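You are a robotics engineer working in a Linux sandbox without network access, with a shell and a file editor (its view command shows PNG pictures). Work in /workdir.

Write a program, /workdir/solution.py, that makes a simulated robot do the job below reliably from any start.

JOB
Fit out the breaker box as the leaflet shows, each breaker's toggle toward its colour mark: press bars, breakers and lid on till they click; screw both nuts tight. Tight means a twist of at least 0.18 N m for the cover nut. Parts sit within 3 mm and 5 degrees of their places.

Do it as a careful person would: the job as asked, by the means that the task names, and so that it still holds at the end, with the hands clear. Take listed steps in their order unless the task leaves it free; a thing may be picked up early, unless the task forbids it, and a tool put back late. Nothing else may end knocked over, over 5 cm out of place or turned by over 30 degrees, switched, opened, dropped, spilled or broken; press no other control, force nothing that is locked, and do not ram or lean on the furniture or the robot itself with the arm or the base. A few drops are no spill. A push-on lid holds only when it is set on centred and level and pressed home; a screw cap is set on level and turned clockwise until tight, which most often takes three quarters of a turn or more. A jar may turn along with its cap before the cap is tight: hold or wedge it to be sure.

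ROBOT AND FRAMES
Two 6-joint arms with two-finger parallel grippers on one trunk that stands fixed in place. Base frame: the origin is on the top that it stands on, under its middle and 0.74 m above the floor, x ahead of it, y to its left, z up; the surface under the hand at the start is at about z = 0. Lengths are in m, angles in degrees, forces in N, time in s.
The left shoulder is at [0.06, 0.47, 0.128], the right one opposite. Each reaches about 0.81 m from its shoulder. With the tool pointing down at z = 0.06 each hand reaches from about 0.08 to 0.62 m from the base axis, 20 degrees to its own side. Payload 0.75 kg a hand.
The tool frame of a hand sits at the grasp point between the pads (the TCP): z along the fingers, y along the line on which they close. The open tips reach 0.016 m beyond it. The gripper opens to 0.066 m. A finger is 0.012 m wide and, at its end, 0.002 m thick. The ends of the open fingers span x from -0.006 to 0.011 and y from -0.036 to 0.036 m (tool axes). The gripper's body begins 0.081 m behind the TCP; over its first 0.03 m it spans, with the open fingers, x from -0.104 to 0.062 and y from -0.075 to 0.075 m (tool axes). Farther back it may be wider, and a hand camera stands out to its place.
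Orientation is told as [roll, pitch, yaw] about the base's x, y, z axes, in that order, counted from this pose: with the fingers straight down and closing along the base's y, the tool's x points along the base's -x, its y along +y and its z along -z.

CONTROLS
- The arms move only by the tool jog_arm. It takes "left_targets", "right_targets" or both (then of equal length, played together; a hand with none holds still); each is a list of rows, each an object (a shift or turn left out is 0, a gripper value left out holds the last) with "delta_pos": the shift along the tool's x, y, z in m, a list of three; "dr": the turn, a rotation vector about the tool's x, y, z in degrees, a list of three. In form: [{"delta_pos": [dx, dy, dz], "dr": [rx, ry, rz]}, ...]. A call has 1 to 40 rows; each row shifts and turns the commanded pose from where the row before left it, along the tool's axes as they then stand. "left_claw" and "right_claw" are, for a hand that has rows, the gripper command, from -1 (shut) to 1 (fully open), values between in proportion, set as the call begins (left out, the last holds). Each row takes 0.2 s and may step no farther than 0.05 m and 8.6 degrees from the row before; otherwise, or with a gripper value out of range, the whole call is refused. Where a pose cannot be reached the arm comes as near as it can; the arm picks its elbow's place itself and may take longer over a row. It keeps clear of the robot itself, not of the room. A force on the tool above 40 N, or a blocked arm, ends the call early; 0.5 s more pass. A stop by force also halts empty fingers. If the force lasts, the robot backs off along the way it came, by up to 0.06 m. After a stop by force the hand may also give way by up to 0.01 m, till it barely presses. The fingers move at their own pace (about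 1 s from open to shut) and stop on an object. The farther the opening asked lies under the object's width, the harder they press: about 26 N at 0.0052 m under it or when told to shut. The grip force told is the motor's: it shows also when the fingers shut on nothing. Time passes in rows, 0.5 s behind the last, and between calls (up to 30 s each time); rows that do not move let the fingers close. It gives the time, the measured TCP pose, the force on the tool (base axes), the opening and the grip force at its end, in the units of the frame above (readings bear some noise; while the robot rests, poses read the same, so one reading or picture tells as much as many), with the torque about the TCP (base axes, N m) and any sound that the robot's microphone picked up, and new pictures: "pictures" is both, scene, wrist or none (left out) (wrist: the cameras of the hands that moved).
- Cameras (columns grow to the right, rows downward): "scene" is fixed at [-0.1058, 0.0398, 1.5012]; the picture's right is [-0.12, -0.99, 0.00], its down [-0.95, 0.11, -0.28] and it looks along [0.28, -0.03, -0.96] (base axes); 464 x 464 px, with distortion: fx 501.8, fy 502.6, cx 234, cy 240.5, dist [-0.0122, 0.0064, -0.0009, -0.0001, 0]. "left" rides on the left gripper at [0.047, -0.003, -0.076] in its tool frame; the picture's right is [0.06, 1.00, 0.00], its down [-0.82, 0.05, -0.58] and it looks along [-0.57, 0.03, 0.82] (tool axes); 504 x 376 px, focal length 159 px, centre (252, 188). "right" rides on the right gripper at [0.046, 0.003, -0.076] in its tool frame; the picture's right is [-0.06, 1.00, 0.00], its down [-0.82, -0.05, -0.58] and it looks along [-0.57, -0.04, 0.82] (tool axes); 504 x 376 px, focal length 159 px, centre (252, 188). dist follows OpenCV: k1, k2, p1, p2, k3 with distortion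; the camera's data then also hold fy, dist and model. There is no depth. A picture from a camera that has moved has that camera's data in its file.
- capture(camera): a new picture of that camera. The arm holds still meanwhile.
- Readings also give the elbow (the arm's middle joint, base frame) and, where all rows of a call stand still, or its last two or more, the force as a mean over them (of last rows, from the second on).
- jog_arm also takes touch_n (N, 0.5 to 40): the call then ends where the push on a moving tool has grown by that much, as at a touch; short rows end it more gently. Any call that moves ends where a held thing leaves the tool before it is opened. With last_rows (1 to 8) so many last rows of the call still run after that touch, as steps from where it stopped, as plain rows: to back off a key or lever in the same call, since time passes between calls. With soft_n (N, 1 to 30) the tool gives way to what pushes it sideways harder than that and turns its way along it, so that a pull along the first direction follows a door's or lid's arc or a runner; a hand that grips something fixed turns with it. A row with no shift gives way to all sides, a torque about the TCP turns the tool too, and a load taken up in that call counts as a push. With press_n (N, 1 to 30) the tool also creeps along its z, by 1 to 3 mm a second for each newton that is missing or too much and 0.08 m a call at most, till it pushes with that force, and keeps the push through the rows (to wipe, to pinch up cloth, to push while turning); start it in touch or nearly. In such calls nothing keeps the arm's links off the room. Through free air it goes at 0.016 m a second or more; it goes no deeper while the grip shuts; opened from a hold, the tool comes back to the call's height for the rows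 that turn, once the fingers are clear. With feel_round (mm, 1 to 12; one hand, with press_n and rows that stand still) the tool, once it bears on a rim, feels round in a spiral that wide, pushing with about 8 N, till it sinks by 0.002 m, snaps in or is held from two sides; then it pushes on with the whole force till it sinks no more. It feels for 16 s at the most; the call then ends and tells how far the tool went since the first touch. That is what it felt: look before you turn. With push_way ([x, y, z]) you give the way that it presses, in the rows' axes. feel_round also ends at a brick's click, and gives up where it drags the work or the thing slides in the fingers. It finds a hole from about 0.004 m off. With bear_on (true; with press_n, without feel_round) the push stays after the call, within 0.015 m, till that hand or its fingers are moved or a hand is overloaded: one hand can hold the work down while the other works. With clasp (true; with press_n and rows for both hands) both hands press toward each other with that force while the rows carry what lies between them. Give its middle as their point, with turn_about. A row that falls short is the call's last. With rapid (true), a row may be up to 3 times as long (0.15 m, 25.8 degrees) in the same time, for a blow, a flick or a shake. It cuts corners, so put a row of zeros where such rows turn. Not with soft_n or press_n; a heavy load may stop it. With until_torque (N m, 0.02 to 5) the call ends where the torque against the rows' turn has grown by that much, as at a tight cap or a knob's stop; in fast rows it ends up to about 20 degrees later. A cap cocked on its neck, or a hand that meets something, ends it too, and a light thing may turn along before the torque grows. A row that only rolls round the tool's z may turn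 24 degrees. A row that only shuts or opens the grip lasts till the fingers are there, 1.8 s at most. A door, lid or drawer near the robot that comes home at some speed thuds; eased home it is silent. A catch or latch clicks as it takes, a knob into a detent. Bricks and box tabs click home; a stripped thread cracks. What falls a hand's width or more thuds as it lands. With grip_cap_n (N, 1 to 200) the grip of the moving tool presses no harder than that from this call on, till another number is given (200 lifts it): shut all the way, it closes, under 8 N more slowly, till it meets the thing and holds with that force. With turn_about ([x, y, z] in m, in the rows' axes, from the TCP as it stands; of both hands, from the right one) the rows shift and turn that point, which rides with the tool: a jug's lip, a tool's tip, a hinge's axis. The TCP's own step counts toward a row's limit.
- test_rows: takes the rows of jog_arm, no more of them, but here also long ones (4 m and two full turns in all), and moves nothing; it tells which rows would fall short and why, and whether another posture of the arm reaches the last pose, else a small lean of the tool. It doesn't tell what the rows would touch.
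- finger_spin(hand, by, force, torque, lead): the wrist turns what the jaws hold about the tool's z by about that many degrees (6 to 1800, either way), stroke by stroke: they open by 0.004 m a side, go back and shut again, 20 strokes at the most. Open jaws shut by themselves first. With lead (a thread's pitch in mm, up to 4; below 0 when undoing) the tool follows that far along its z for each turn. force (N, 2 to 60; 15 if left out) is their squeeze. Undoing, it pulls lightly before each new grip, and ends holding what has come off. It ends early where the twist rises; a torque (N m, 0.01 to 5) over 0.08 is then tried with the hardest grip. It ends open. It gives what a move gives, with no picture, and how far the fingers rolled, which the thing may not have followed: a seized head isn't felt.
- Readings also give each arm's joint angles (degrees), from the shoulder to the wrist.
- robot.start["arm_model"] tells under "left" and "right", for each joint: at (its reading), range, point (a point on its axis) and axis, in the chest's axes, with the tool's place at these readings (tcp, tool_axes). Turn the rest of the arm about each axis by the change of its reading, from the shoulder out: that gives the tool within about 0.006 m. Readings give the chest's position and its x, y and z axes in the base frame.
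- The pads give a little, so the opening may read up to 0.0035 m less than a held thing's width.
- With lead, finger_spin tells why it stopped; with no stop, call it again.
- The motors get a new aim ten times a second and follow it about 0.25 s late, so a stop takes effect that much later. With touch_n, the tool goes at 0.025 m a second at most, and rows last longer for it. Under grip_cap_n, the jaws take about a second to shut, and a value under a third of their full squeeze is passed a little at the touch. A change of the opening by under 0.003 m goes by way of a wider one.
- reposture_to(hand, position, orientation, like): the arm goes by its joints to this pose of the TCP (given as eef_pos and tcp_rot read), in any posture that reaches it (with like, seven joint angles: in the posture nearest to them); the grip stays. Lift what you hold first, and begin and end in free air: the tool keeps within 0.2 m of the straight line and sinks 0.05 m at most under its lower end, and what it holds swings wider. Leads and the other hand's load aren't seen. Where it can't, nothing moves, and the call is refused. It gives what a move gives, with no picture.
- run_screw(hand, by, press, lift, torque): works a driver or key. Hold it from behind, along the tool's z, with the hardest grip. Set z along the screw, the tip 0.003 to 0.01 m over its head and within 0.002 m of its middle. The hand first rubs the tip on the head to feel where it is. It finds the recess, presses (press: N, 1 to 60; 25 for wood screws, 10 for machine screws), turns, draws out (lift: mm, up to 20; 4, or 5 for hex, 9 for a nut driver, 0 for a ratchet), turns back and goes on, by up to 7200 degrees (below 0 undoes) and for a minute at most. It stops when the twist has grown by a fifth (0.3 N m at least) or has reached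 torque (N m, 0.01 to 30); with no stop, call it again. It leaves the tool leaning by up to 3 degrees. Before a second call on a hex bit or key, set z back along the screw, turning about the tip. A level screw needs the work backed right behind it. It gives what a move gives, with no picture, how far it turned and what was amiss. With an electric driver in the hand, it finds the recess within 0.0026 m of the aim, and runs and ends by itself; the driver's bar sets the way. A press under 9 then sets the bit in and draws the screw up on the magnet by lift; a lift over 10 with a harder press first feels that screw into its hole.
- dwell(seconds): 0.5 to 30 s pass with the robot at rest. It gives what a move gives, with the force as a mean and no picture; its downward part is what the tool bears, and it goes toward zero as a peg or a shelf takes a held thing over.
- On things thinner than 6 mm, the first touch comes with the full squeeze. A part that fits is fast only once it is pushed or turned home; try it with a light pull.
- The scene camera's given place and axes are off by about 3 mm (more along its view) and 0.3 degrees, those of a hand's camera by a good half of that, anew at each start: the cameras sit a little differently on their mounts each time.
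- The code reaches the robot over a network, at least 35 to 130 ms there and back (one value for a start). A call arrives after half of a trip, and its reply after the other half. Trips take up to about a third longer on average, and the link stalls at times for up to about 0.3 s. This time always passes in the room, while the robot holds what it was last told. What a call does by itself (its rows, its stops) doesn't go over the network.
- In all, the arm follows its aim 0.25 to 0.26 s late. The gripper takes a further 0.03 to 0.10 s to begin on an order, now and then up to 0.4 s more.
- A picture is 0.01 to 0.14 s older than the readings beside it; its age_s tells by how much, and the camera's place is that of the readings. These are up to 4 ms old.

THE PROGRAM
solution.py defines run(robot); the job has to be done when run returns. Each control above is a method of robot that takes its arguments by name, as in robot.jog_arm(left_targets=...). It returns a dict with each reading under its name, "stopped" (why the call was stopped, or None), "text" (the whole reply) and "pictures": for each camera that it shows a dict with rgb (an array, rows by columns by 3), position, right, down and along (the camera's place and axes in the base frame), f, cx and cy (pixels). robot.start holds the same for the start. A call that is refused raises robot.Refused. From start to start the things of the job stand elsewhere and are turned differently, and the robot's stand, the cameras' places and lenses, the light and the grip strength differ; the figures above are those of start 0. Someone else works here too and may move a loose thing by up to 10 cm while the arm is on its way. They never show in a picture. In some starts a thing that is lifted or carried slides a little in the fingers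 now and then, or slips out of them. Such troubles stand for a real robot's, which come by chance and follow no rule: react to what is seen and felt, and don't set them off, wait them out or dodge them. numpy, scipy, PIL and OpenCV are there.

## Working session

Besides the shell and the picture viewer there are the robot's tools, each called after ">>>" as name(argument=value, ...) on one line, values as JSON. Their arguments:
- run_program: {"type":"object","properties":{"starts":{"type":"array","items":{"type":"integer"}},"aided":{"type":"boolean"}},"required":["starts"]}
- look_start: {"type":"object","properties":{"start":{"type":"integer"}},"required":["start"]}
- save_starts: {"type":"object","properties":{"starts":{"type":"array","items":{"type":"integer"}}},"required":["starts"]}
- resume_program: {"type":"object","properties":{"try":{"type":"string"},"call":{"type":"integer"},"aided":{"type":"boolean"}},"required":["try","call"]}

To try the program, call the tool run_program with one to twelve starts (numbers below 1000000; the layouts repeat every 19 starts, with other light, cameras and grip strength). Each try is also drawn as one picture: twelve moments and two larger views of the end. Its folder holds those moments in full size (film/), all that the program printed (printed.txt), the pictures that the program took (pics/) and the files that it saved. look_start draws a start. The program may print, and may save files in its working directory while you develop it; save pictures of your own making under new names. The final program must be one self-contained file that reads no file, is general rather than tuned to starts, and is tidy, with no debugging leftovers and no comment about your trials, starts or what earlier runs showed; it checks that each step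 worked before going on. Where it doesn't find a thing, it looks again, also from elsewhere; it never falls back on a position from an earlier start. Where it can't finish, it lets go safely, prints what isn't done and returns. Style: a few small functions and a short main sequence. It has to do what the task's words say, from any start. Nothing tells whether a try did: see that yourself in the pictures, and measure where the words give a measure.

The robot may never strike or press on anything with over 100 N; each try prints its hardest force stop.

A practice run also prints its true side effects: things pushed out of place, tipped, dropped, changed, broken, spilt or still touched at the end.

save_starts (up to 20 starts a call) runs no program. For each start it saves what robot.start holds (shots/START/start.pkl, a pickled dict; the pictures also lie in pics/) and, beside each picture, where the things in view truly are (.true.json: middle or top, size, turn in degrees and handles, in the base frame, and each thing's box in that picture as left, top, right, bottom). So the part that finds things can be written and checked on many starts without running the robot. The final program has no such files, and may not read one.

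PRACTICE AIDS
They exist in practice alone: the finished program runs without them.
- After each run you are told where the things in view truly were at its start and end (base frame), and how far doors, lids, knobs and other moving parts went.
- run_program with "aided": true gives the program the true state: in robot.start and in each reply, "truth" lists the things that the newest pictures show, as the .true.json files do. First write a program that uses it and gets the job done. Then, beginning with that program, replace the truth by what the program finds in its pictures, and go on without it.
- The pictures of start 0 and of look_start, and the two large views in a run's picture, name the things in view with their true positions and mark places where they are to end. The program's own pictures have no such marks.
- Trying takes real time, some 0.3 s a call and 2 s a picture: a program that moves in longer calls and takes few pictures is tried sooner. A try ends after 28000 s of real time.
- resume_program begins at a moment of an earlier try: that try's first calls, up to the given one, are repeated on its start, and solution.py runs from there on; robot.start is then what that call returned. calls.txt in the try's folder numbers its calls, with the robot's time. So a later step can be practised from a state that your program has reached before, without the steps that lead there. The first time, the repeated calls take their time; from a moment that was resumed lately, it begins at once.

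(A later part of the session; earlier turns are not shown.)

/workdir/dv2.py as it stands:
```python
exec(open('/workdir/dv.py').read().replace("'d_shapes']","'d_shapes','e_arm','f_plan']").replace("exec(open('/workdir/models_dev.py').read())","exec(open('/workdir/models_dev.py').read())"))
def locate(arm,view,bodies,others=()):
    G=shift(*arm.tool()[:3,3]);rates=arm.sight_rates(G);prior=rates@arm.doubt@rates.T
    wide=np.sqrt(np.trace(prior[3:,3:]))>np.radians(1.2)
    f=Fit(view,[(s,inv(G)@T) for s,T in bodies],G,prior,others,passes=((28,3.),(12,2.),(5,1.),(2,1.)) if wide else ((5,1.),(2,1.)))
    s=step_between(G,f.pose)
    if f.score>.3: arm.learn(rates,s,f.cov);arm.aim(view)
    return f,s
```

```bash
cd /workdir; ls; wc -l src/*.py exp.py dv.py dv2.py; cat src/a_geom.py src/b_solid.py
```

```text
ba0.py
boxposes.pkl
dev0.py
dv.py
dv2.py
exp.py
models_dev.py
mont.py
pics
runs
shots
solution.py
src
start0
t1.py
t10.py
t11.py
t12.py
t13.py
t14.py
t2.py
t3.py
t4.py
t5.py
t6.py
t7.py
t8.py
t9.py
tab.py
v
  109 src/a_geom.py
   61 src/b_solid.py
  200 src/c_vision.py
   62 src/d_shapes.py
  190 src/e_arm.py
   74 src/f_plan.py
   88 exp.py
   58 dv.py
    8 dv2.py
  850 total
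import itertools

import cv2
import numpy as np
from scipy.spatial.transform import Rotation

MM = 0.001
UP = np.array([0.0, 0.0, 1.0])


# ---------------------------------------------------------------- poses (4 x 4 matrices)

def turn(x=0.0, y=0.0, z=0.0):
    """Turn about the fixed x, y and z axes, in that order (degrees)."""
    return pose(Rotation.from_euler("xyz", [x, y, z], degrees=True).as_matrix())


def shift(x=0.0, y=0.0, z=0.0):
    return pose(np.eye(3), [x, y, z])


def pose(axes, origin=(0.0, 0.0, 0.0)):
    T = np.eye(4)
    T[:3, :3], T[:3, 3] = axes, origin
    return T


def inv(T):
    return pose(T[:3, :3].T, -T[:3, :3].T @ T[:3, 3])


def place(T, points):
    return np.asarray(points, float) @ T[:3, :3].T + T[:3, 3]


def nudged(T, step):
    """T shifted by step[:3] and turned about its own origin by step[3:] (outer axes, radians)."""
    return pose(Rotation.from_rotvec(step[3:]).as_matrix() @ T[:3, :3], T[:3, 3] + step[:3])


def step_between(A, B):
    """The step that nudges A into B."""
    return np.r_[B[:3, 3] - A[:3, 3], Rotation.from_matrix(B[:3, :3] @ A[:3, :3].T).as_rotvec()]


def apart(A, B):
    """Distance (m) and angle (degrees) between two poses."""
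    step = step_between(A, B)
    return np.linalg.norm(step[:3]), np.degrees(np.linalg.norm(step[3:]))


def heading(T):
    return np.degrees(np.arctan2(T[1, 0], T[0, 0]))


def raised(T, height):
    return shift(z=height) @ T


def unit(v):
    return v / np.maximum(np.linalg.norm(v, axis=-1, keepdims=True), 1e-12)


DOWN = turn(y=180)  # the tool with its fingers straight down, closing along y


# ---------------------------------------------------------------- arm kinematics

def spin(axis, angle):
    c, s = np.cos(angle), np.sin(angle)
    i, j = (axis + 1) % 3, (axis + 2) % 3
    T = np.eye(4)
    T[i, i], T[i, j], T[j, i], T[j, j] = c, -s, s, c
    return T


UPPER_ARM, FOREARM, HAND = (0.06, 0.3), 0.3, 0.1997
JOINT_AXES = (2, 1, 1, 0, 1, 0)
LINKS = (shift(), shift(), shift(UPPER_ARM[0], 0, UPPER_ARM[1]), shift(), shift(FOREARM), shift())
FLANGE = shift(HAND) @ turn(y=90)
JOINT_RANGE = np.radians([[-170, -100, -76, -170, -100, -170], [170, 67, 84, 170, 122, 170]])


def chain(shoulder, q):
    """The frames of the six joints and, last, of the tool."""
    T, frames = shift(*shoulder), []
    for link, axis, angle in zip(LINKS, JOINT_AXES, q):
        T = T @ link @ spin(axis, angle)
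        frames.append(T)
    return frames + [T @ FLANGE]


def jacobian(shoulder, q):
    frames = chain(shoulder, q)
    axes = np.array([T[:3, axis] for T, axis in zip(frames, JOINT_AXES)])
    levers = frames[-1][:3, 3] - np.array([T[:3, 3] for T in frames[:-1]])
    return np.c_[np.cross(axes, levers), axes].T


def joints_for(shoulder, T):
    """Joint angles for a tool pose; a pose out of reach gives the stretched arm."""
    wrist = T[:3, 3] - HAND * T[:3, 2] - shoulder
    out, upper = np.hypot(*wrist[:2]), np.hypot(*UPPER_ARM)
    span, offset = np.linalg.norm(wrist), np.arctan2(*UPPER_ARM)
    bend = np.arccos(np.clip((span ** 2 - upper ** 2 - FOREARM ** 2) / (2 * upper * FOREARM), -1, 1))
    lead = np.arctan2(FOREARM * np.sin(bend), upper + FOREARM * np.cos(bend))
    q = [np.arctan2(wrist[1], wrist[0]), np.arctan2(out, wrist[2]) - lead - offset, bend + offset - np.pi / 2]
    R = (spin(2, q[0]) @ spin(1, q[1] + q[2])).T[:3, :3] @ T[:3, :3] @ FLANGE[:3, :3].T
    return np.r_[q, np.arctan2(R[1, 0], -R[2, 0]), np.arccos(np.clip(R[0, 0], -1, 1)), np.arctan2(R[0, 1], R[0, 2])]


# ---------------------------------------------------------------- shapes

WHITE, GREY, DARK, BLACK = (215, 210, 205), (190, 185, 180), (85, 85, 85), (35, 33, 32)
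BLUE, RED, YELLOW, GREEN = (60, 100, 160), (175, 50, 55), (225, 185, 55), (45, 115, 45)
BRASS, ORANGE, STEEL = (175, 130, 55), (215, 105, 40), (185, 180, 150)
WOOD, MAT, LABEL = (190, 150, 100), (80, 110, 85), (232, 227, 222)
SIDE_LIGHT = 0.62


class Solid:
    """A convex upright prism, given in mm: its outline (anticlockwise), bottom, top and colours."""

    def __init__(self, outline, bottom, top, colour, sides=None, frame=np.eye(4)):
        outline, n = np.asarray(outline, float) * MM, len(outline)
        low, high = (np.c_[outline, np.full(n, z * MM)] for z in (bottom, top))
        normals = np.r_[[UP, -UP], unit(np.cross(np.roll(low, -1, 0) - low, UP))]
        edges = [np.stack([high, np.roll(high, -1, 0)], 1)]
        if top - bottom > 0.5:
            edges += [np.stack([low, np.roll(low, -1, 0)], 1), np.stack([low, high], 1)]
        self.corners, self.edges = place(frame, np.r_[low, high]), place(frame, np.concatenate(edges))
        self.normals = normals @ frame[:3, :3].T
        self.offsets = (self.normals * place(frame, np.r_[high[:1], low[:1], low])).sum(1)
        self.colours = np.array([colour] * 2 + [sides or colour] * n, float)


class Shape:
    def __init__(self, *solids):
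        self.solids = solids
        self.edges = np.concatenate([s.edges for s in solids])
        corners = np.concatenate([s.corners for s in solids])
        self.low, self.high = corners.min(0), corners.max(0)
        bulky = [s for s in solids if np.ptp(s.corners, axis=0).min() > MM]
        self.normals, self.offsets = (np.concatenate([getattr(s, k) for s in bulky]) for k in ("normals", "offsets"))
        self.firsts = np.cumsum([0] + [len(s.offsets) for s in bulky[:-1]])


def block(x, y, z, colour, sides=None, frame=np.eye(4)):
    """A cuboid; x, y and z are ranges in mm, a single number being a half width."""
    (x0, x1), (y0, y1), (z0, z1) = (sorted(r) if np.ndim(r) else (-r, r) for r in (x, y, z))
    return Solid([(x0, y0), (x1, y0), (x1, y1), (x0, y1)], z0, z1, colour, sides, frame)


def rod(x, y, radius, z, colour, sides=None):
    angles = np.arange(12) * np.pi / 6
    return Solid(np.c_[x + radius * np.cos(angles), y + radius * np.sin(angles)], *z, colour, sides)


def fence(x, y, half_x, half_y, wall, z, colour, inside=None):
    """Four walls round the point x, y, with the given outer half sizes."""
    walls = []
    for s in (-1, 1):
        walls += [block((x + s * half_x, x + s * (half_x - wall)), (y - half_y, y + half_y), z, colour),
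                  block((x - half_x, x + half_x), (y + s * half_y, y + s * (half_y - wall)), z, colour)]
        walls[-2].colours[4 + s], walls[-1].colours[3 - s] = (inside or colour,) * 2
    return walls


def around(middle, half):
    return middle - half, middle + half
```

```bash
cd /workdir; cat src/c_vision.py src/d_shapes.py
```

```text
# ---------------------------------------------------------------- pictures

class View:
    """One picture with its camera; self.pose maps the camera's axes into the base frame."""

    def __init__(self, picture):
        axes = np.array([picture[k] for k in ("right", "down", "along")], float).T
        self.pose = pose(Rotation.from_matrix(axes).as_matrix(), picture["position"])
        self.focal = np.array([picture["f"], picture.get("fy", picture["f"])], float)
        self.centre = np.array([picture["cx"], picture["cy"]]) - 0.5
        self.rgb = np.asarray(picture["rgb"], np.float32)
        if picture.get("dist") is not None:
            K = np.array([[self.focal[0], 0, self.centre[0]], [0, self.focal[1], self.centre[1]], [0, 0, 1]])
            self.rgb = cv2.undistort(self.rgb, K, np.asarray(picture["dist"], float))
        self.size = np.array(self.rgb.shape[1::-1])
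        self.hidden = np.zeros(self.rgb.shape[:2], np.float32)

    def project(self, points):
        """Pixels and depths of points."""
        local = place(inv(self.pose), points)
        return local[..., :2] / np.maximum(local[..., 2:], 1e-4) * self.focal + self.centre, local[..., 2]

    def rays(self, uv):
        flat = (uv - self.centre) / self.focal
        return np.concatenate([flat, np.ones_like(flat[..., :1])], -1) @ self.pose[:3, :3].T

    def at_height(self, uv, z):
        rays = self.rays(np.asarray(uv, float))
        return self.pose[:3, 3] + rays * (z - self.pose[2, 3]) / np.minimum(rays[..., 2:], -1e-3)

    def inside(self, uv, margin=0):
        return np.all((uv >= margin) & (uv <= self.size - 1 - margin), -1)


def sample(image, uv):
    uv = np.asarray(uv, np.float32)
    return cv2.remap(image, uv[..., 0], uv[..., 1], cv2.INTER_LINEAR, borderMode=cv2.BORDER_REPLICATE)


def cast(view, bodies, uv):
    """Colour, depth and index of the body that each pixel sees; bodies are (shape, pose) pairs."""
    flat = uv.reshape(-1, 2)
    rays, (u, v) = view.rays(flat), flat.T.copy()
    depth, owner = np.full(len(flat), 9.0), np.full(len(flat), -1)
    colour = np.tile(WOOD, (len(flat), 1)).astype(np.float32)
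    for index, (shape, T) in enumerate(bodies):
        eye = place(inv(T), view.pose[:3, 3])
        for solid in shape.solids:
            corners, far = view.project(place(T, solid.corners))
            if far.max() < 0.005:
                continue
            (u0, v0), (u1, v1) = (corners.min(0), corners.max(0)) if far.min() > 0.005 else ((-1e9,) * 2, (1e9,) * 2)
            near = np.flatnonzero((u >= u0) & (u <= u1) & (v >= v0) & (v <= v1))
            if not len(near):
                continue
            normals = solid.normals @ T[:3, :3].T
            slope = normals @ rays[near].T + 1e-12
            reach = (solid.offsets - solid.normals @ eye)[:, None] / slope
            entries = np.where(slope < 0, reach, -9.0)
            entry = entries.max(0)
            hit = (entry < np.where(slope > 0, reach, 9.0).min(0)) & (entry > 0) & (entry < depth[near])
            shaded = solid.colours * (SIDE_LIGHT + (1 - SIDE_LIGHT) * normals[:, 2:])
            depth[near[hit]], owner[near[hit]] = entry[hit], index
            colour[near[hit]] = shaded[entries[:, hit].argmax(0)]
    shape = uv.shape[:-1]
    return colour.reshape(*shape, 3), depth.reshape(shape), owner.reshape(shape)


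# ---------------------------------------------------------------- matching a shape's edges with a picture

STEP, HALF = 0.5, 7  # an edge's profile: its spacing in pixels, and its points on either side
CHANNELS = np.array([[0.5, 0.65, 0.35], [0.75, -0.75, 0.0], [0.3, 0.3, -0.6]], np.float32).T


def edge_points(view, bodies, spacing):
    """Points along the bodies' edges, evenly spread in the picture, with the edges' directions."""
    ends = np.concatenate([place(T, shape.edges) for shape, T in bodies])
    lengths = np.linalg.norm(ends[:, 1] - ends[:, 0], axis=1)
    counts = np.ceil(lengths / MM).astype(int)
    edge = np.repeat(np.arange(len(ends)), counts)
    share = (np.arange(len(edge)) - np.repeat(np.cumsum(counts) - counts, counts) + 0.5) / counts[edge]
    along = (ends[:, 1] - ends[:, 0])[edge]
    points = ends[edge, 0] + share[:, None] * along
    uv, depth = view.project(points)
    tangent = view.project(points + 0.01 * along / counts[edge, None])[0] - uv
    seen = view.inside(uv, 3) & (depth > 0.02)
    travelled = np.cumsum(100 * np.linalg.norm(tangent, axis=1) * seen) // spacing
    keep = np.flatnonzero(np.diff(travelled, prepend=0) > 0)
    return points[keep], unit(tangent[keep]) @ [[0, 1], [-1, 0]]


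def edge_matches(view, bodies, others, reach, scale=1.0, spacing=3.0):
    """For points on the visible edges: how well the picture agrees at each shift across the edge."""
    points, normal = edge_points(view, bodies, spacing * scale)
    if len(points):
        uv, depth = view.project(points)
        colour, seen, _ = cast(view, bodies + others, uv[:, None] + normal[:, None] * [[-0.3], [0.3]])
        keep = (seen.max(1) > depth - 0.7 * MM) & (np.abs(colour[:, 0] - colour[:, 1]).sum(1) > 30)
        keep &= sample(view.hidden, uv[None])[0] == 0
        points, normal = points[keep], normal[keep]
    if len(points) < 4:
        return None
    uv = view.project(points)[0]

    def across(count, step=STEP):
        return uv[:, None] + normal[:, None] * (np.arange(-count, count + 1) * step * scale)[:, None]

    drawn = cast(view, bodies + others, across(2 * HALF + 6, STEP / 2) + normal[:, None] * STEP * scale / 4)[0]
    drawn = cv2.GaussianBlur(drawn @ CHANNELS, (13, 1), 3.0)
    expected = (drawn[:, 7:-4:2] + drawn[:, 8:-3:2] - drawn[:, 3:-8:2] - drawn[:, 4:-7:2]) / 2
    image = view.rgb if scale == 1 else cv2.GaussianBlur(view.rgb, (0, 0), 0.7 * np.sqrt(scale ** 2 - 1))
    shifts = int(np.ceil(reach / (STEP * scale)))
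    line, sideways = across(HALF + shifts + 1), (normal @ [[0, 1], [-1, 0]])[:, None] * scale
    real = sum(sample(image, line + k * sideways) for k in (-1, 0, 1)) @ CHANNELS / 3
    real = real[:, 2:] - real[:, :-2]
    real[sample(view.hidden, line[:, 1:-1]) > 0] = 0
    window = np.hanning(2 * HALF + 3)[1:-1].astype(np.float32)
    slid = np.lib.stride_tricks.sliding_window_view(real, 2 * HALF + 1, axis=1)
    agreement = np.einsum("nsck,nkc->ns", slid, expected * window[:, None])
    energy = np.lib.stride_tricks.sliding_window_view((real ** 2).sum(2), 2 * HALF + 1, axis=1) @ window
    agreement /= np.sqrt((energy + EDGE_NOISE) * ((expected ** 2).sum(2) @ window + 1)[:, None])
    return points, normal / (STEP * scale), np.maximum(agreement, 0) ** 2


EDGE_NOISE = 500.0


def pixel_rates(view, points, normal, origin):
    """How far each point moves across its edge for a shift of its body and a turn about origin."""
    uv, depth = view.project(points)
    local = np.c_[normal * view.focal, -(normal * (uv - view.centre)).sum(1)] / depth[:, None]
    rates = local @ view.pose[:3, :3].T
    return np.c_[rates, np.cross(points - origin, rates)]


def read_curves(curves, shifts):
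    """The curves' values at the shifts (trials by points), zero beyond their ends."""
    padded = np.pad(curves, ((0, 0), (1, 1)))
    return padded[np.arange(len(curves)), np.clip(np.rint(shifts + padded.shape[1] // 2), 0, padded.shape[1] - 1).astype(int)]


def peaks_near(curves, shifts, width):
    """Each curve's best peak near its shift: place and height."""
    middle, rows = curves.shape[1] // 2, np.arange(len(curves))
    offsets = np.arange(1, curves.shape[1] - 1) - middle
    is_peak = (curves[:, 1:-1] >= curves[:, :-2]) & (curves[:, 1:-1] > curves[:, 2:])
    best = (curves[:, 1:-1] * is_peak * np.exp(-0.5 * ((offsets - shifts[:, None]) / width) ** 2)).argmax(1)
    left, top, right = (curves[rows, best + k] for k in range(3))
    return offsets[best] + 0.5 * (right - left) / np.maximum(2 * top - left - right, 1e-6), top * is_peak[rows, best]


def spread(shifts_mm, turns_deg):
    """The covariance of a pose with these standard errors (one number or three for each)."""
    return np.diag(np.r_[np.ones(3) * shifts_mm * MM, np.radians(np.ones(3) * turns_deg)] ** 2)


def best_step(curves, rates, prior, rng):
    """Search the likely pose steps for the one at which most edges agree with the picture."""
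    weight, mean, cov = np.linalg.inv(prior), np.zeros(6), prior
    for width in (3.0, 2.0, 1.5, 1.0, 0.5):
        steps = np.r_[[mean], mean + rng.standard_normal((700, 6)) @ np.linalg.cholesky(cov).T]
        smooth = cv2.GaussianBlur(curves, (13, 1), width)
        merit = read_curves(smooth, steps @ rates.T).mean(1) - 0.002 * ((steps @ weight) * steps).sum(1)
        best = steps[np.argsort(-merit)[:20]]
        mean, cov = best[:4].mean(0), np.cov(best.T) + 0.03 * cov
    return mean


class Fit:
    """The pose of a group of bodies in a picture, found from a guess with covariance prior.

    bodies are (shape, pose in the group's frame); others hide them or lie behind them.
    score is the mean agreement of the visible edges, from 0 to 1."""

    def __init__(self, view, bodies, guess, prior, others=(), passes=((8, 1.0), (3, 1.0), (2, 1.0))):
        self.pose, self.cov, self.score, self.count = guess, prior, 0.0, 0
        self.evidence = np.zeros((6, 6))
        rng, weight = np.random.default_rng(0), np.linalg.inv(prior)
        for reach, scale in passes:
            found = edge_matches(view, [(s, self.pose @ T) for s, T in bodies], list(others), reach, scale)
            if found is None:
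                self.score, self.count = 0.0, 0
                return
            points, normal, curves = found
            rates, gone = pixel_rates(view, points, normal, self.pose[:3, 3]), step_between(guess, self.pose)
            step = best_step(curves, rates, self.cov_to_search(prior, rates, reach / scale), rng) if reach > 3 else np.zeros(6)
            for width in (2.5, 1.8, 1.2, 1.0):
                peak, height = peaks_near(curves, rates @ step, width)
                trust = height ** 2 * np.exp(-0.5 * ((peak - rates @ step) / width) ** 2)
                self.evidence = (rates.T * trust) @ rates / (2.0 + 0.03 * trust.sum())
                pull = rates.T @ (trust * peak) / (2.0 + 0.03 * trust.sum())
                step = np.linalg.solve(self.evidence + weight, pull - weight @ gone)
            self.pose, self.cov = nudged(self.pose, step), np.linalg.inv(self.evidence + weight)
            self.score, self.count = read_curves(curves, (rates @ step)[None]).mean(), len(points)

    @staticmethod
    def cov_to_search(prior, rates, reach):
        return np.linalg.inv(np.linalg.inv(prior) + rates.T @ rates / len(rates) / (reach / STEP / 1.5) ** 2)


# ---------------------------------------------------------------- the things, in mm (x ahead, y left, as fitted)

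PITCH, RAIL_SEAT, COVER_SEAT, STUD_Y = 18.2, 7.4, 13.0, 125.0
MARKS = (BLUE, RED, YELLOW, YELLOW, BLUE, RED, YELLOW)  # from the main block on
BOARD_TOP = 9 * MM


def box_shape():
    inner = (130, 128, 125)
    solids = [block(84, 144, (0, 4), GREY), *fence(0, 0, 85, 145, 3, (0, 13.5), WHITE, inner),
              block(17.7, 91, (4, 12), STEEL)]
    for slot, colour in enumerate((LABEL, LABEL) + MARKS):
        solids.append(block((-26, -50), around((4 - slot) * PITCH, 8), (4, 4.1), colour))
    for s in (-1, 1):
        solids += [rod(0, s * STUD_Y, 7, (4, 67.6), GREY), rod(0, s * STUD_Y, 2.5, (67.6, 86), GREY),
                   block(20, (s * 82.4, s * 90), (4, 29.2), DARK), *fence(-68, s * 50, 9, 31, 2.8, (4, 9), WHITE, inner)]
    return Shape(*solids)


def breaker_shape(colour, poles=(0,)):
    wide = 8.75 + max(poles)
    solids = [block(45, wide, (4.7, 43.7), WHITE), block(22.4, wide, (43.7, 65.5), colour),
              block((17.9, 45), wide, (0, 4.7), WHITE), block((-17.9, -45), wide, (0, 4.7), WHITE),
              block((-16, -1), wide - 2, (65.5, 65.6), BLACK), block((-14.6, -8.3), wide - 3.35, (65.5, 73.3), BLACK)]
    if len(poles) == 1:
        solids.append(block((8.5, 17.8), 7.8, (65.5, 65.6), LABEL))
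    for y in poles:
        solids.append(block(around(40, 1.45), around(y, 4.7), (43.7, 43.8), BLACK))
        for x in (-34, 30):
            solids += [rod(x, y, 4, (43.7, 43.8), DARK), rod(x, y, 3, (43.7, 43.9), GREY)]
    return Shape(*solids)


def bar_shape(colour):
    screws = [rod(0, k * 10.4, 2.4, (23, 23.4), GREY) for k in range(-2, 3)]
    return Shape(block(5.9, 28, (0, 15), colour), block(4, 26, (15, 23), BRASS), *screws)


def cover_shape():
    solids = [*fence(0, 0, 26.2, 86, 3.2, (54.6, 72.6), WHITE), *fence(0, 0, 85, 145, 3, (0, 54.6), WHITE)]
    for s in (-1, 1):
        solids += [block((s * 26.2, s * 85), 145, (54.6, 57.6), WHITE), block(26.2, (s * 86, s * 145), (54.6, 57.6), WHITE),
                   rod(0, s * STUD_Y, 3.3, (57.6, 57.7), DARK)]
        solids += [block(around(s * (51.1 + 6 * k), 1), 60, (57.6, 57.7), DARK) for k in range(4)]
    return Shape(*solids)


def lid_shape():
    frame = fence(0, 0, 29.3, 89, 2.9, (0, 7.2), (90, 90, 92))
    for wall in frame:
        wall.colours[2:] = BLACK
    return Shape(*frame, block(5.8, 19.8, (9, 22.6), (105, 105, 107), BLACK))


BOX, COVER, LID = box_shape(), cover_shape(), lid_shape()
BOARD = Shape(block((-120, 240), 450, (-9, 0), MAT))
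COMB = Shape(block(3, 81, (10.1, 25), ORANGE))
HOLDER = Shape(block(8.8, 75.3, (-2, 8.8), (125, 95, 65)))
NUT = Shape(rod(0, 0, 12.4, (0, 17.8), (55, 55, 55)), rod(0, 0, 5.3, (17.8, 17.9), (200, 150, 55)),
            rod(0, 0, 3.2, (17.8, 18), BLACK))
```

```bash
cd /workdir; cat src/e_arm.py src/f_plan.py
```

```text
# ---------------------------------------------------------------- an arm that learns its own errors

# What is learnt: joint offsets, joint slack, sag of shoulder and elbow, camera mount, place of the base.
OFFSETS, SLACK, SAG, MOUNT, BASE = slice(0, 6), slice(6, 12), slice(12, 14), slice(14, 20), slice(20, 23)
DOUBT = np.r_[np.radians([2, 1.5, 2, 3, 3, 3, .05, .06, .12, .1, .12, .15, .5, .5]),
              [1.3 * MM] * 3, np.radians([.25] * 3), 7 * MM, 7 * MM, 1 * MM]
FINGER = MM * np.array([(11, 0, 14), (0.5, 0, 14), (11, 2.5, 14), (0.5, 2.5, 14), (-21, 7, -62), (-21, 24, -62),
                        (20, 5, -42), (20, 22, -42)])
KNUCKLE = MM * np.array([(x, y, z) for x, z in ((21, -42), (28, -47), (29, -62), (20, -80), (-16, -80), (-16, -62))
                         for y in (7, 25)])
FULL_GAP = 0.066


class Arm:
    """Poses are true tool poses in the frame in which the box is known."""

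    def __init__(self, robot, name):
        start = robot.start
        self.robot, self.name = robot, name
        self.shoulder = np.add(start["arm_model"][name]["point"][1], start["chest position"])
        self.side = np.sign(self.shoulder[1])
        self.errors, self.doubt = np.zeros(len(DOUBT)), np.diag(DOUBT ** 2)
        self.play = np.zeros(6)  # how far each joint's command lies beyond its reading
        self.mount = shift(46.5 * MM, -2.9 * MM * self.side, -75.4 * MM) @ turn(-35.1, 0, 90 - 3.45 * self.side)
        self.read(start)

    def read(self, reply):
        self.reply, self.gap = reply, reply[self.name + "_finger_gap"]
        read = shift(*reply[self.name + "_eef_pos"]) @ turn(*reply[self.name + "_tcp_rot"]) @ DOWN
        self.q = joints_for(self.shoulder, read)

    # -- calibration

    @staticmethod
    def joint_errors(q, errors):
        levers = np.array([0.6 * np.sin(q[1] + 0.2) + 0.4 * np.cos(q[1] + q[2]), np.cos(q[1] + q[2])]) - 0.8
        return errors[OFFSETS] + errors[SLACK] + np.r_[0, errors[SAG] * levers, 0, 0, 0]

    def tool(self, errors=None):
        errors = self.errors if errors is None else errors
        return chain(self.shoulder + errors[BASE], self.q + self.joint_errors(self.q, errors))[-1]

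    def camera(self, errors=None):
        errors = self.errors if errors is None else errors
        return self.tool(errors) @ nudged(self.mount, errors[MOUNT])

    def joints(self, T):
        """The readings at which the tool truly is at T."""
        q = joints_for(self.shoulder + self.errors[BASE], T)
        return q - self.joint_errors(q - self.errors[OFFSETS], self.errors)

    def look(self):
        picture = self.reply["pictures"].get(self.name) or self.robot.capture(camera=self.name)["pictures"][self.name]
        return self.aim(View(picture))

    def aim(self, view):
        """Give a picture the camera's pose and blank out the fingers."""
        view.pose, view.hidden = self.camera(), np.zeros_like(view.hidden)
        for side, piece in itertools.product((-1, 1), (FINGER, KNUCKLE)):
            uv, _ = view.project(place(self.tool(), (piece + [0, self.gap / 2, 0]) * [1, side, 1]))
            cv2.fillConvexPoly(view.hidden, cv2.convexHull(uv.clip(-3000, 3000).round().astype(np.int32)), 1)
        view.hidden = cv2.dilate(view.hidden, np.ones((7, 7)))
        return view

    def sight_rates(self, origin):
        """How a fixed frame seems to move, in this camera's picture, for each error of the arm."""
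        camera = self.camera()
        return np.array([step_between(origin, camera @ inv(self.camera(self.errors + d)) @ origin)
                         for d in np.eye(len(DOUBT)) * 1e-5]).T / 1e-5

    def learn(self, rates, step, cov):
        """Kalman update from the posterior (step, cov) of a fit whose prior came from these rates."""
        prior = rates @ self.doubt @ rates.T
        gain = self.doubt @ rates.T @ np.linalg.inv(prior)
        self.errors = self.errors + gain @ step
        self.doubt = self.doubt - gain @ (prior - cov) @ gain.T

    def forget_slack(self, moved):
        kept = np.ones(len(DOUBT))
        kept[SLACK] = np.exp(-np.degrees(np.abs(moved).max()) / 25)
        self.errors = self.errors * kept
        self.doubt = self.doubt * np.outer(kept, kept) + np.diag((1 - kept ** 2) * DOUBT ** 2)

    # -- motion

    def play_limits(self, q):
        """The play at which each joint starts to move backward, and forward, against its friction."""
        radius = np.hypot(*chain(np.zeros(3), q)[4][:2, 3])
        return (np.radians([-0.15, 0.35 - 4.9 * radius, -0.5, -0.15, -0.3, -0.2]),
                np.radians([0.15, 0.15, 0.5, 0.15, 0.25, 0.2]))

    def jog(self, commands, **options):
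        """Send commanded poses, counted from self.command(), as rows; keep track of the play."""
        before, start = self.q, self.command()
        rows = [inv(A) @ B for A, B in zip([start] + commands, commands)]
        if "claw" in options:
            options[self.name + "_claw"] = options.pop("claw")
        options[self.name + "_targets"] = [
            {"delta_pos": D[:3, 3].tolist(), "dr": Rotation.from_matrix(D[:3, :3]).as_rotvec(degrees=True).tolist()}
            for D in rows]
        self.read(self.robot.jog_arm(**options))
        self.play = np.clip(joints_for(self.shoulder, commands[-1]) - self.q, *self.play_limits(self.q))
        self.forget_slack(self.q - before)
        return self.reply

    def command(self):
        return chain(self.shoulder, self.q + self.play)[-1]

    def commands_along(self, poses):
        """Commanded poses that take the tool through these poses, with the joints' play made up for."""
        q, play, commands = self.q, self.play, []
        for T in poses:
            goal = self.joints(T)
            backward, forward = self.play_limits(goal)
            share = np.clip(np.abs(goal - q) / np.radians(0.1), 0, 1)
            q, play = goal, play + share * (np.where(goal > q, forward, backward) - play)
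            commands.append(chain(self.shoulder, q + play)[-1])
        return commands

    def follow(self, poses, rest=0, **options):
        commands = []
        for command in self.commands_along(poses):
            commands += line(commands[-1] if commands else self.command(), command, 0.048, 8.4)
        commands += commands[-1:] * rest
        while len(commands) > 40:
            start = self.command()
            reply = self.jog(commands[:36], **{**options, "pictures": "none"})
            if reply["stopped"]:
                return reply
            commands = line(self.command(), commands[36], 0.048, 8.4) + commands[37:]
        return self.jog(commands, **options)

    def move(self, T, step=0.03, **options):
        return self.follow(line(self.tool(), T, step, 7), **options)

    def settle(self, T, within=0.5 * MM, tries=6, tilt=0.6):
        """Creep up on T until the readings say that the tool is there; its height matters least."""
        tolerance = np.r_[within, within, 2 * MM, np.radians([tilt] * 3)]
        for _ in range(tries):
            error = step_between(self.tool(), T) / tolerance
            if np.abs(error).max() < 1:
                return True
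            rates = jacobian(self.shoulder, self.q) / tolerance[:, None]
            steps = np.linalg.solve(rates.T @ rates + np.eye(6) / np.radians(0.3) ** 2, rates.T @ error)
            self.follow([nudged(self.tool(), rates @ steps * tolerance)] if np.abs(error).max() < 3 else [T])
        return False

    def travel(self, T, height, **options):
        """Up to the given height, across, and down to T."""
        here = self.tool()
        high = [raised(P, max(0.0, height - P[2, 3])) for P in (here, T)]
        poses = line(here, high[0], 0.025, 7) + self.crossing(*high) + line(high[1], T, 0.025, 7)
        return self.follow([self.within_reach(P) for P in poses[:-1]] + [T], **options)

    def crossing(self, A, B):
        """A straight way from A to B on which the wrist rolls the way that its range allows."""
        ends = []
        for P in (A, B):
            axis = np.cross(-UP, P[:3, 2])
            lean = unit(axis) * np.arccos(np.clip(-P[2, 2], -1, 1))
            yaw = heading(nudged(P, np.r_[0, 0, 0, -lean]) @ inv(DOWN))
            q = np.degrees(self.joints(P))
            ends.append(np.r_[P[:3, 3], lean, yaw + 360 * np.round((q[0] - q[5] - yaw) / 360)])
        change = ends[1] - ends[0]
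        count = int(max(np.linalg.norm(change[:3]) / 0.03, np.hypot(np.degrees(np.linalg.norm(change[3:6])), change[6]) / 7)) + 1
        return [nudged(turn(z=e[6]) @ DOWN, e[:6]) for e in np.linspace(*ends, count + 1)[1:]]

    def stretch(self, T):
        return np.linalg.norm(T[:3, 3] - HAND * T[:3, 2] - self.shoulder)

    def within_reach(self, T, limit=0.59):
        """T, leant away from the shoulder as far as it takes to reach it."""
        axis = unit(np.cross(T[:3, 2], T[:3, 3] - self.shoulder))
        for _ in range(45):
            if self.stretch(T) <= limit:
                break
            T = nudged(T, np.r_[0, 0, 0, np.radians(1) * axis])
        return T

    def grip(self, gap, **options):
        return self.jog([self.command()] * 3, claw=float(np.clip(2 * gap / FULL_GAP - 1, -1, 1)), **options)


def line(A, B, step, angle):
    """Poses from A (left out) to B, no farther apart than step and angle."""
    distance, turned = apart(A, B)
    count = int(max(distance / step, turned / angle)) + 1
    return [nudged(A, step_between(A, B) * (k + 1) / count) for k in range(count)]


# ---------------------------------------------------------------- parts, room for the hand, grips

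PAD = MM * np.array([5.5, 0.0, 7.0])  # the middle between the pads, in the tool's frame


def cloud(x, y, z, spacing):
    """Points on the faces of a cuboid given by ranges in mm."""
    axes = [np.linspace(a, b, int(np.ceil((b - a) / spacing)) + 1) for a, b in (x, y, z)]
    grid = np.stack(np.meshgrid(*axes), -1).reshape(-1, 3)
    return MM * grid[((grid == grid.min(0)) | (grid == grid.max(0))).any(1)]


FINGER_POINTS = np.concatenate([cloud((0.5 - 21 * k, 11 + 12 * k), (5 * k, 2.5 + 20 * k), (15 - 65 * k,) * 2, 6 + 10 * k)
                                for k in (0, 0.06, 0.12, 0.2, 0.3, 0.42, 0.55, 0.7, 0.85, 1, 1.2)])
HAND_POINTS = np.concatenate([cloud((-22, 26), (-75, 75), (-100, -81), 15), cloud((-104, -30), (-24, 24), (-135, -98), 15),
                              cloud((36, 62), (-12, 12), (-90, -70), 12), cloud((-25, 28), (-32, 32), (-230, -100), 25)])


def hand_points(gap):
    finger = FINGER_POINTS + [0, gap / 2, 0]
    return np.concatenate([finger, finger * [1, -1, 1], HAND_POINTS])


def clearance(points, bodies, enough=0.02):
    """How near the points come to the table or to one of the bodies."""
    least = min(enough, points[:, 2].min())
    for shape, T in bodies:
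        local = place(inv(T), points)
        local = local[np.all((local > shape.low - enough) & (local < shape.high + enough), 1)]
        if len(local):
            heights = local @ shape.normals.T - shape.offsets
            least = min(least, np.maximum.reduceat(heights, shape.firsts, 1).min())
    return least


class Grip:
    """A way to hold a part: the tool's pose in the part's frame, and the width between the pads."""

    def __init__(self, point, yaw, lean, width, spare, cost=0.0):
        self.tool = shift(*MM * np.array(point)) @ turn(z=yaw) @ turn(y=lean) @ DOWN @ shift(*-PAD)
        self.lean, self.width, self.cost = lean, width * MM, cost + (lean / 25) ** 2
        self.opening = min(FULL_GAP, (width + 2 * spare) * MM)


def grips(point, width, spare, yaws=(90, -90), most=50, cost=0.0):
    return [Grip(point, yaw, lean, width, spare, cost) for yaw in yaws for lean in range(-most, most + 1, 5)]


class Part:
    """A loose thing; seat is its place in the box's frame, turns are the yaws that leave it looking the same."""

    def __init__(self, name, shape, seat, holds, turns=(0, 180)):
        self.name, self.shape, self.seat, self.grips, self.turns = name, shape, seat, holds, turns
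        self.pose, self.fitted = None, False


def strain(arm, T):
    """How awkward the pose is for the arm: 0 for easy, infinite for out of reach."""
    q, stretch = arm.joints(T), arm.stretch(T)
    if stretch > 0.597 or (q < JOINT_RANGE[0]).any() or (q > JOINT_RANGE[1]).any() or q[4] < 0.3 or abs(q[3]) > 1.6:
        return np.inf
    return (max(0.0, stretch - 0.55) / 0.03) ** 2 + (max(0.0, abs(q[5]) - 2.4) / 0.4) ** 2


def grip_cost(arm, grip, part_pose, bodies, spare=None):
    """The cost of standing at a part with this grip, and of rising from there."""
    T = part_pose @ grip.tool
    cost = strain(arm, T) + 0.3 * strain(arm, raised(T, 0.035))
    if cost < np.inf:
        room = clearance(place(T, hand_points(grip.opening if spare is None else grip.width + 2 * spare)), bodies)
        cost += np.inf if room < 0.5 * MM else (4 * MM / room) ** 2
    return cost
```

```bash
cd /workdir; cat exp.py; cat solution.py
```

```text
exec(open('/workdir/dv2.py').read())
I4=np.eye(4)
def make_parts():
    bar=grips((0,0,15),12,6)+grips((0,0,15),56,5,(0,180),cost=1.5)
    P=[Part('earth terminal bar',bar_shape(GREEN),shift(-.068,.05,.004),bar),Part('neutral terminal bar',bar_shape(BLUE),shift(-.068,-.05,.004),bar)]
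    nose=grips((0,0,55),45,8)
    P.append(Part('main breaker block',breaker_shape(WHITE,(-9.1,9.1)),shift(0,3.5*PITCH*MM,RAIL_SEAT*MM),nose,(0,)))
    for k,c in enumerate(MARKS): P.append(Part({BLUE:'twenty',RED:'ten',YELLOW:'sixteen'}[c]+' amp breaker',breaker_shape(c),shift(0,(2-k)*PITCH*MM,RAIL_SEAT*MM),nose,(0,)))
    P.append(Part('busbar comb',COMB,shift(.04,0,(RAIL_SEAT+43.7-10.1)*MM),grips((0,0,21),6,4)))
    P.append(Part('breaker box cover',COVER,shift(0,0,COVER_SEAT*MM),grips((0,0,68),52.4,7)))
    for s in(1,-1): P.append(Part('cover nut',NUT,shift(0,s*STUD_Y*MM,.0706),grips((0,0,11),25,8,range(0,360,30)),(0,)))
    P.append(Part('window lid',LID,shift(0,0,(COVER_SEAT+72.6-7.2)*MM),grips((0,0,18),12,6)))
    return P
def tpose(t,shape):
    return shift(*t['centre'])@turn(z=t['yaw']+90)@shift(z=-t['size'][2]/2)
class W: pass
def fmt(s): return '%s %s'%((s[:3]*1e3).round(1),np.degrees(s[3:]).round(1))
def setup(robot):
    w=W();w.robot=robot;w.arms={h:Arm(robot,h) for h in SH};w.parts=make_parts()
    w.arms['left'].travel(shift(.25,.45,.2)@DOWN,.2);r=w.arms['right'].travel(shift(.25,-.45,.2)@DOWN,.2,pictures='scene')
    tr=list(r['truth']);c=[t for t in tr if t['name']=='busbar comb'][0]['centre'];w.box=shift(c[0]-.195,c[1],.009)
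    for p in w.parts:
        t=[t for t in tr if t['name']==p.name][0];tr.remove(t);p.pose=tpose(t,p.shape)
    w.fixed=[(BOX,w.box),(BOARD,w.box),(HOLDER,w.box@shift(.195,0,.002)),(Shape(block((0,300),260,(-60,0),LABEL,frame=shift(.263,0,-.009)@turn(y=-60))),w.box)]
    return w
def bodies(w,skip=None): return w.fixed+[(p.shape,p.pose) for p in w.parts if p is not skip]
def see_box(w,a,v,held=None):
    grp=[(BOX,w.box)]+[(p.shape,p.pose) for p in w.parts if p.fitted and 0]
    oth=[b for b in bodies(w,held) if b[0] is not BOX]+([(held.shape,held.pose)] if held else [])
    f,s=locate(a,v,grp,oth[:2]+oth[3:]);print('   box %.2f n%d'%(f.score,f.count),fmt(s));return f
def calibrate(w,h):
    a=w.arms[h];s=-a.side
    for az,tilt,side in [(0,0,10),(90,20,0),(-80,-25,0),(0,25,20)]:
        T=w.box@shift(z=.01)@turn(z=az*s)@turn(x=side*s)@turn(y=-tilt)@DOWN@shift(-.025,0,-.11)
        a.travel(a.within_reach(T),.16);see_box(w,a,a.look())
def park(w,h): a=w.arms[h];a.travel(shift(.25,.45*a.side,.2)@DOWN,.2)
def plan(w,p,hands=('left','right'),only=None):
    best=[];B=bodies(w,p)
    for h in hands:
        a=w.arms[h]
        for g in p.grips:
            if only and not only(g): continue
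            c=grip_cost(a,g,p.pose,B)
            if c<np.inf:
                for t in p.turns:
                    goal=w.box@p.seat@turn(z=t);best.append((c+g.cost+grip_cost(a,g,goal,B,2*MM),h,g,goal))
    best.sort(key=lambda b:b[0]);c,h,g,goal=best[0];print(p.name,'plan',h,'cost %.1f'%c,'lean',g.lean,'width',g.width,'yaw %.0f'%heading(goal@g.tool@inv(DOWN)));return w.arms[h],g,goal
def say(a,tag):
    r=a.reply;extra={k:v for k,v in r.items() if not k.startswith(('left','right','chest','text','pictures','truth','clock')) and v}
    print('  ',tag,'t%.1f'%r['clock'],'F',r[a.name+'_ft_force'],'gap',a.gap,r[a.name+'_gripper_force'],extra)
def look_part(w,a,p,prior,held=False):
    v=a.look();f=Fit(v,[(p.shape,I4)],p.pose,prior,[b for b in bodies(w,p)]);print('   fit %.2f n%d'%(f.score,f.count),fmt(step_between(p.pose,f.pose)));p.pose=f.pose;return v,f
def pick(w,a,p,g):
    a.travel(raised(p.pose@g.tool,.05),.17,claw=1.);look_part(w,a,p,spread(3,(3,3,4)))
    T=p.pose@g.tool;a.move(raised(T,.022),claw=float(2*g.opening/FULL_GAP-1));a.settle(raised(T,.022),.001)
    a.move(T,.008);a.settle(T,.001,2);print('   at',fmt(step_between(T,a.tool())))
    a.grip(0);say(a,'shut');a.hold=inv(a.tool())@p.pose
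    a.move(raised(a.tool(),.04),.01);say(a,'lifted');p.pose=a.tool()@a.hold;in_hand(w,a,p)
def in_hand(w,a,p,box=False):
    p.pose=a.tool()@a.hold;v=a.look()
    if box: see_box(w,a,v,p);p.pose=a.tool()@a.hold
    f=Fit(v,[(p.shape,I4)],p.pose,spread(1.5,2),bodies(w,p));print('   held %.2f n%d'%(f.score,f.count),fmt(step_between(p.pose,f.pose)));p.pose=f.pose;a.hold=inv(a.tool())@p.pose
def where(a,goal): return fmt(step_between(goal,a.tool()@a.hold))
def press(a,n,rows=5,**k):
    way=(a.tool()[:3,:3].T@-UP).tolist();return a.jog([a.command()]*rows,press_n=n,push_way=way,**k)
def dump(w,name):
    pickle.dump(dict(arms={h:{k:v for k,v in a.__dict__.items() if k not in('robot','reply')} for h,a in w.arms.items()},parts=[(p.pose,p.fitted) for p in w.parts],box=w.box),open(name+'.pkl','wb'));print('== dump',name,'clock',max(a.reply['clock'] for a in w.arms.values()))
def load(robot,f):
    d=pickle.load(open('/workdir/runs/'+f,'rb'));w=W();w.robot=robot;w.arms={};w.parts=make_parts();w.box=d['box']
    for h in SH: a=w.arms[h]=Arm.__new__(Arm);a.__dict__.update(d['arms'][h]);a.robot=robot;a.read(robot.start)
    for p,(T,f) in zip(w.parts,d['parts']): p.pose,p.fitted=T,f
    w.fixed=[(BOX,w.box),(BOARD,w.box),(HOLDER,w.box@shift(.195,0,.002)),(Shape(block((0,300),260,(-60,0),LABEL,frame=shift(.263,0,-.009)@turn(y=-60))),w.box)]
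    return w
def fit_in(w,p,lift,side=(0,0),force=15,look=.03,hands=('left','right'),only=None):
    a,g,goal=plan(w,p,hands,only)
    if getattr(w,'active',a) is not a: park(w,w.active.name)
    w.active=a;pick(w,a,p,g)
    tool=lambda h,s=(0,0):shift(s[0],s[1],h)@goal@inv(a.hold)
    a.travel(tool(look,side),.19);in_hand(w,a,p,True)
    a.move(tool(lift,side),.008);n=a.reply['clock'];ok=a.settle(tool(lift),.4*MM,8);print('   settled',ok,'%.1f'%(a.reply['clock']-n),where(a,goal))
    a.move(tool(-.002),.002,touch_n=5);say(a,'down');print('   ',where(a,goal))
    press(a,force,10);say(a,'press');print('   ',where(a,goal))
    if 'click' not in a.reply['text']:
        press(a,force+5,5,feel_round=3);say(a,'feel');print('   ',where(a,goal),a.reply['text'][-300:])
    a.grip(g.width+.005);a.move(raised(a.tool(),.035),.01);a.grip(.066);p.pose=goal;p.fitted=True
    v=a.look();see_box(w,a,v);f=Fit(v,[(p.shape,I4)],goal,spread(2,2),bodies(w,p));print('   seated %.2f'%f.score,fmt(step_between(goal,f.pose)));p.pose=f.pose
    tr=[t for t in a.reply.get('truth',[]) if t['name']==p.name]
    if tr: print('   truth',min(tr,key=lambda t:np.linalg.norm(t['centre']-goal[:3,3])))
exec(open('/workdir/exp.py').read())
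def run(robot):
    t0=time.time();print('begin',t0%10000)
    R=Arm(robot,'right');L=Arm(robot,'left');log=[]
    L.travel(shift(.25,.45,.2)@DOWN,.2);r=R.travel(shift(.25,-.45,.2)@DOWN,.2,pictures='scene',claw=-1.)
    c=[t for t in r['truth'] if t['name']=='busbar comb'][0]['centre'];B=shift(c[0]-.195,c[1],.009)
    for k,P in enumerate([B@shift(.055,-.09,.02)@turn(z=90)@DOWN,B@shift(.05,.04,.02)@turn(z=90)@turn(y=-25)@DOWN]):
        R.travel(raised(P,.018),.15);cmd=R.command()
        for d in [(0,0,-3)]*12+[(0,0,3)]*10+[(3,0,0)]*2+[(-3,0,0)]*3+[(0,3,0)]*2+[(0,-3,0)]*3:
            new=shift(*MM*np.array(d))@cmd;D=inv(cmd)@new;cmd=new
            r=robot.jog_arm(right_targets=[dict(delta_pos=D[:3,3].tolist())]+[{}]*2);R.read(r)
            log.append((k,d,cmd,R.q,r['right_ft_force'],r['right_torque']));print(k,d,fmt(step_between(cmd,reading(r,'right'))),r['right_ft_force'],r['right_torque'],r['stopped'] or '')
            if r['stopped']: break
        R.play=joints_for(R.shoulder,cmd)-R.q
    pickle.dump(log,open('log.pkl','wb'));print('real',time.time()-t0,time.time()%10000,r['clock'])
```

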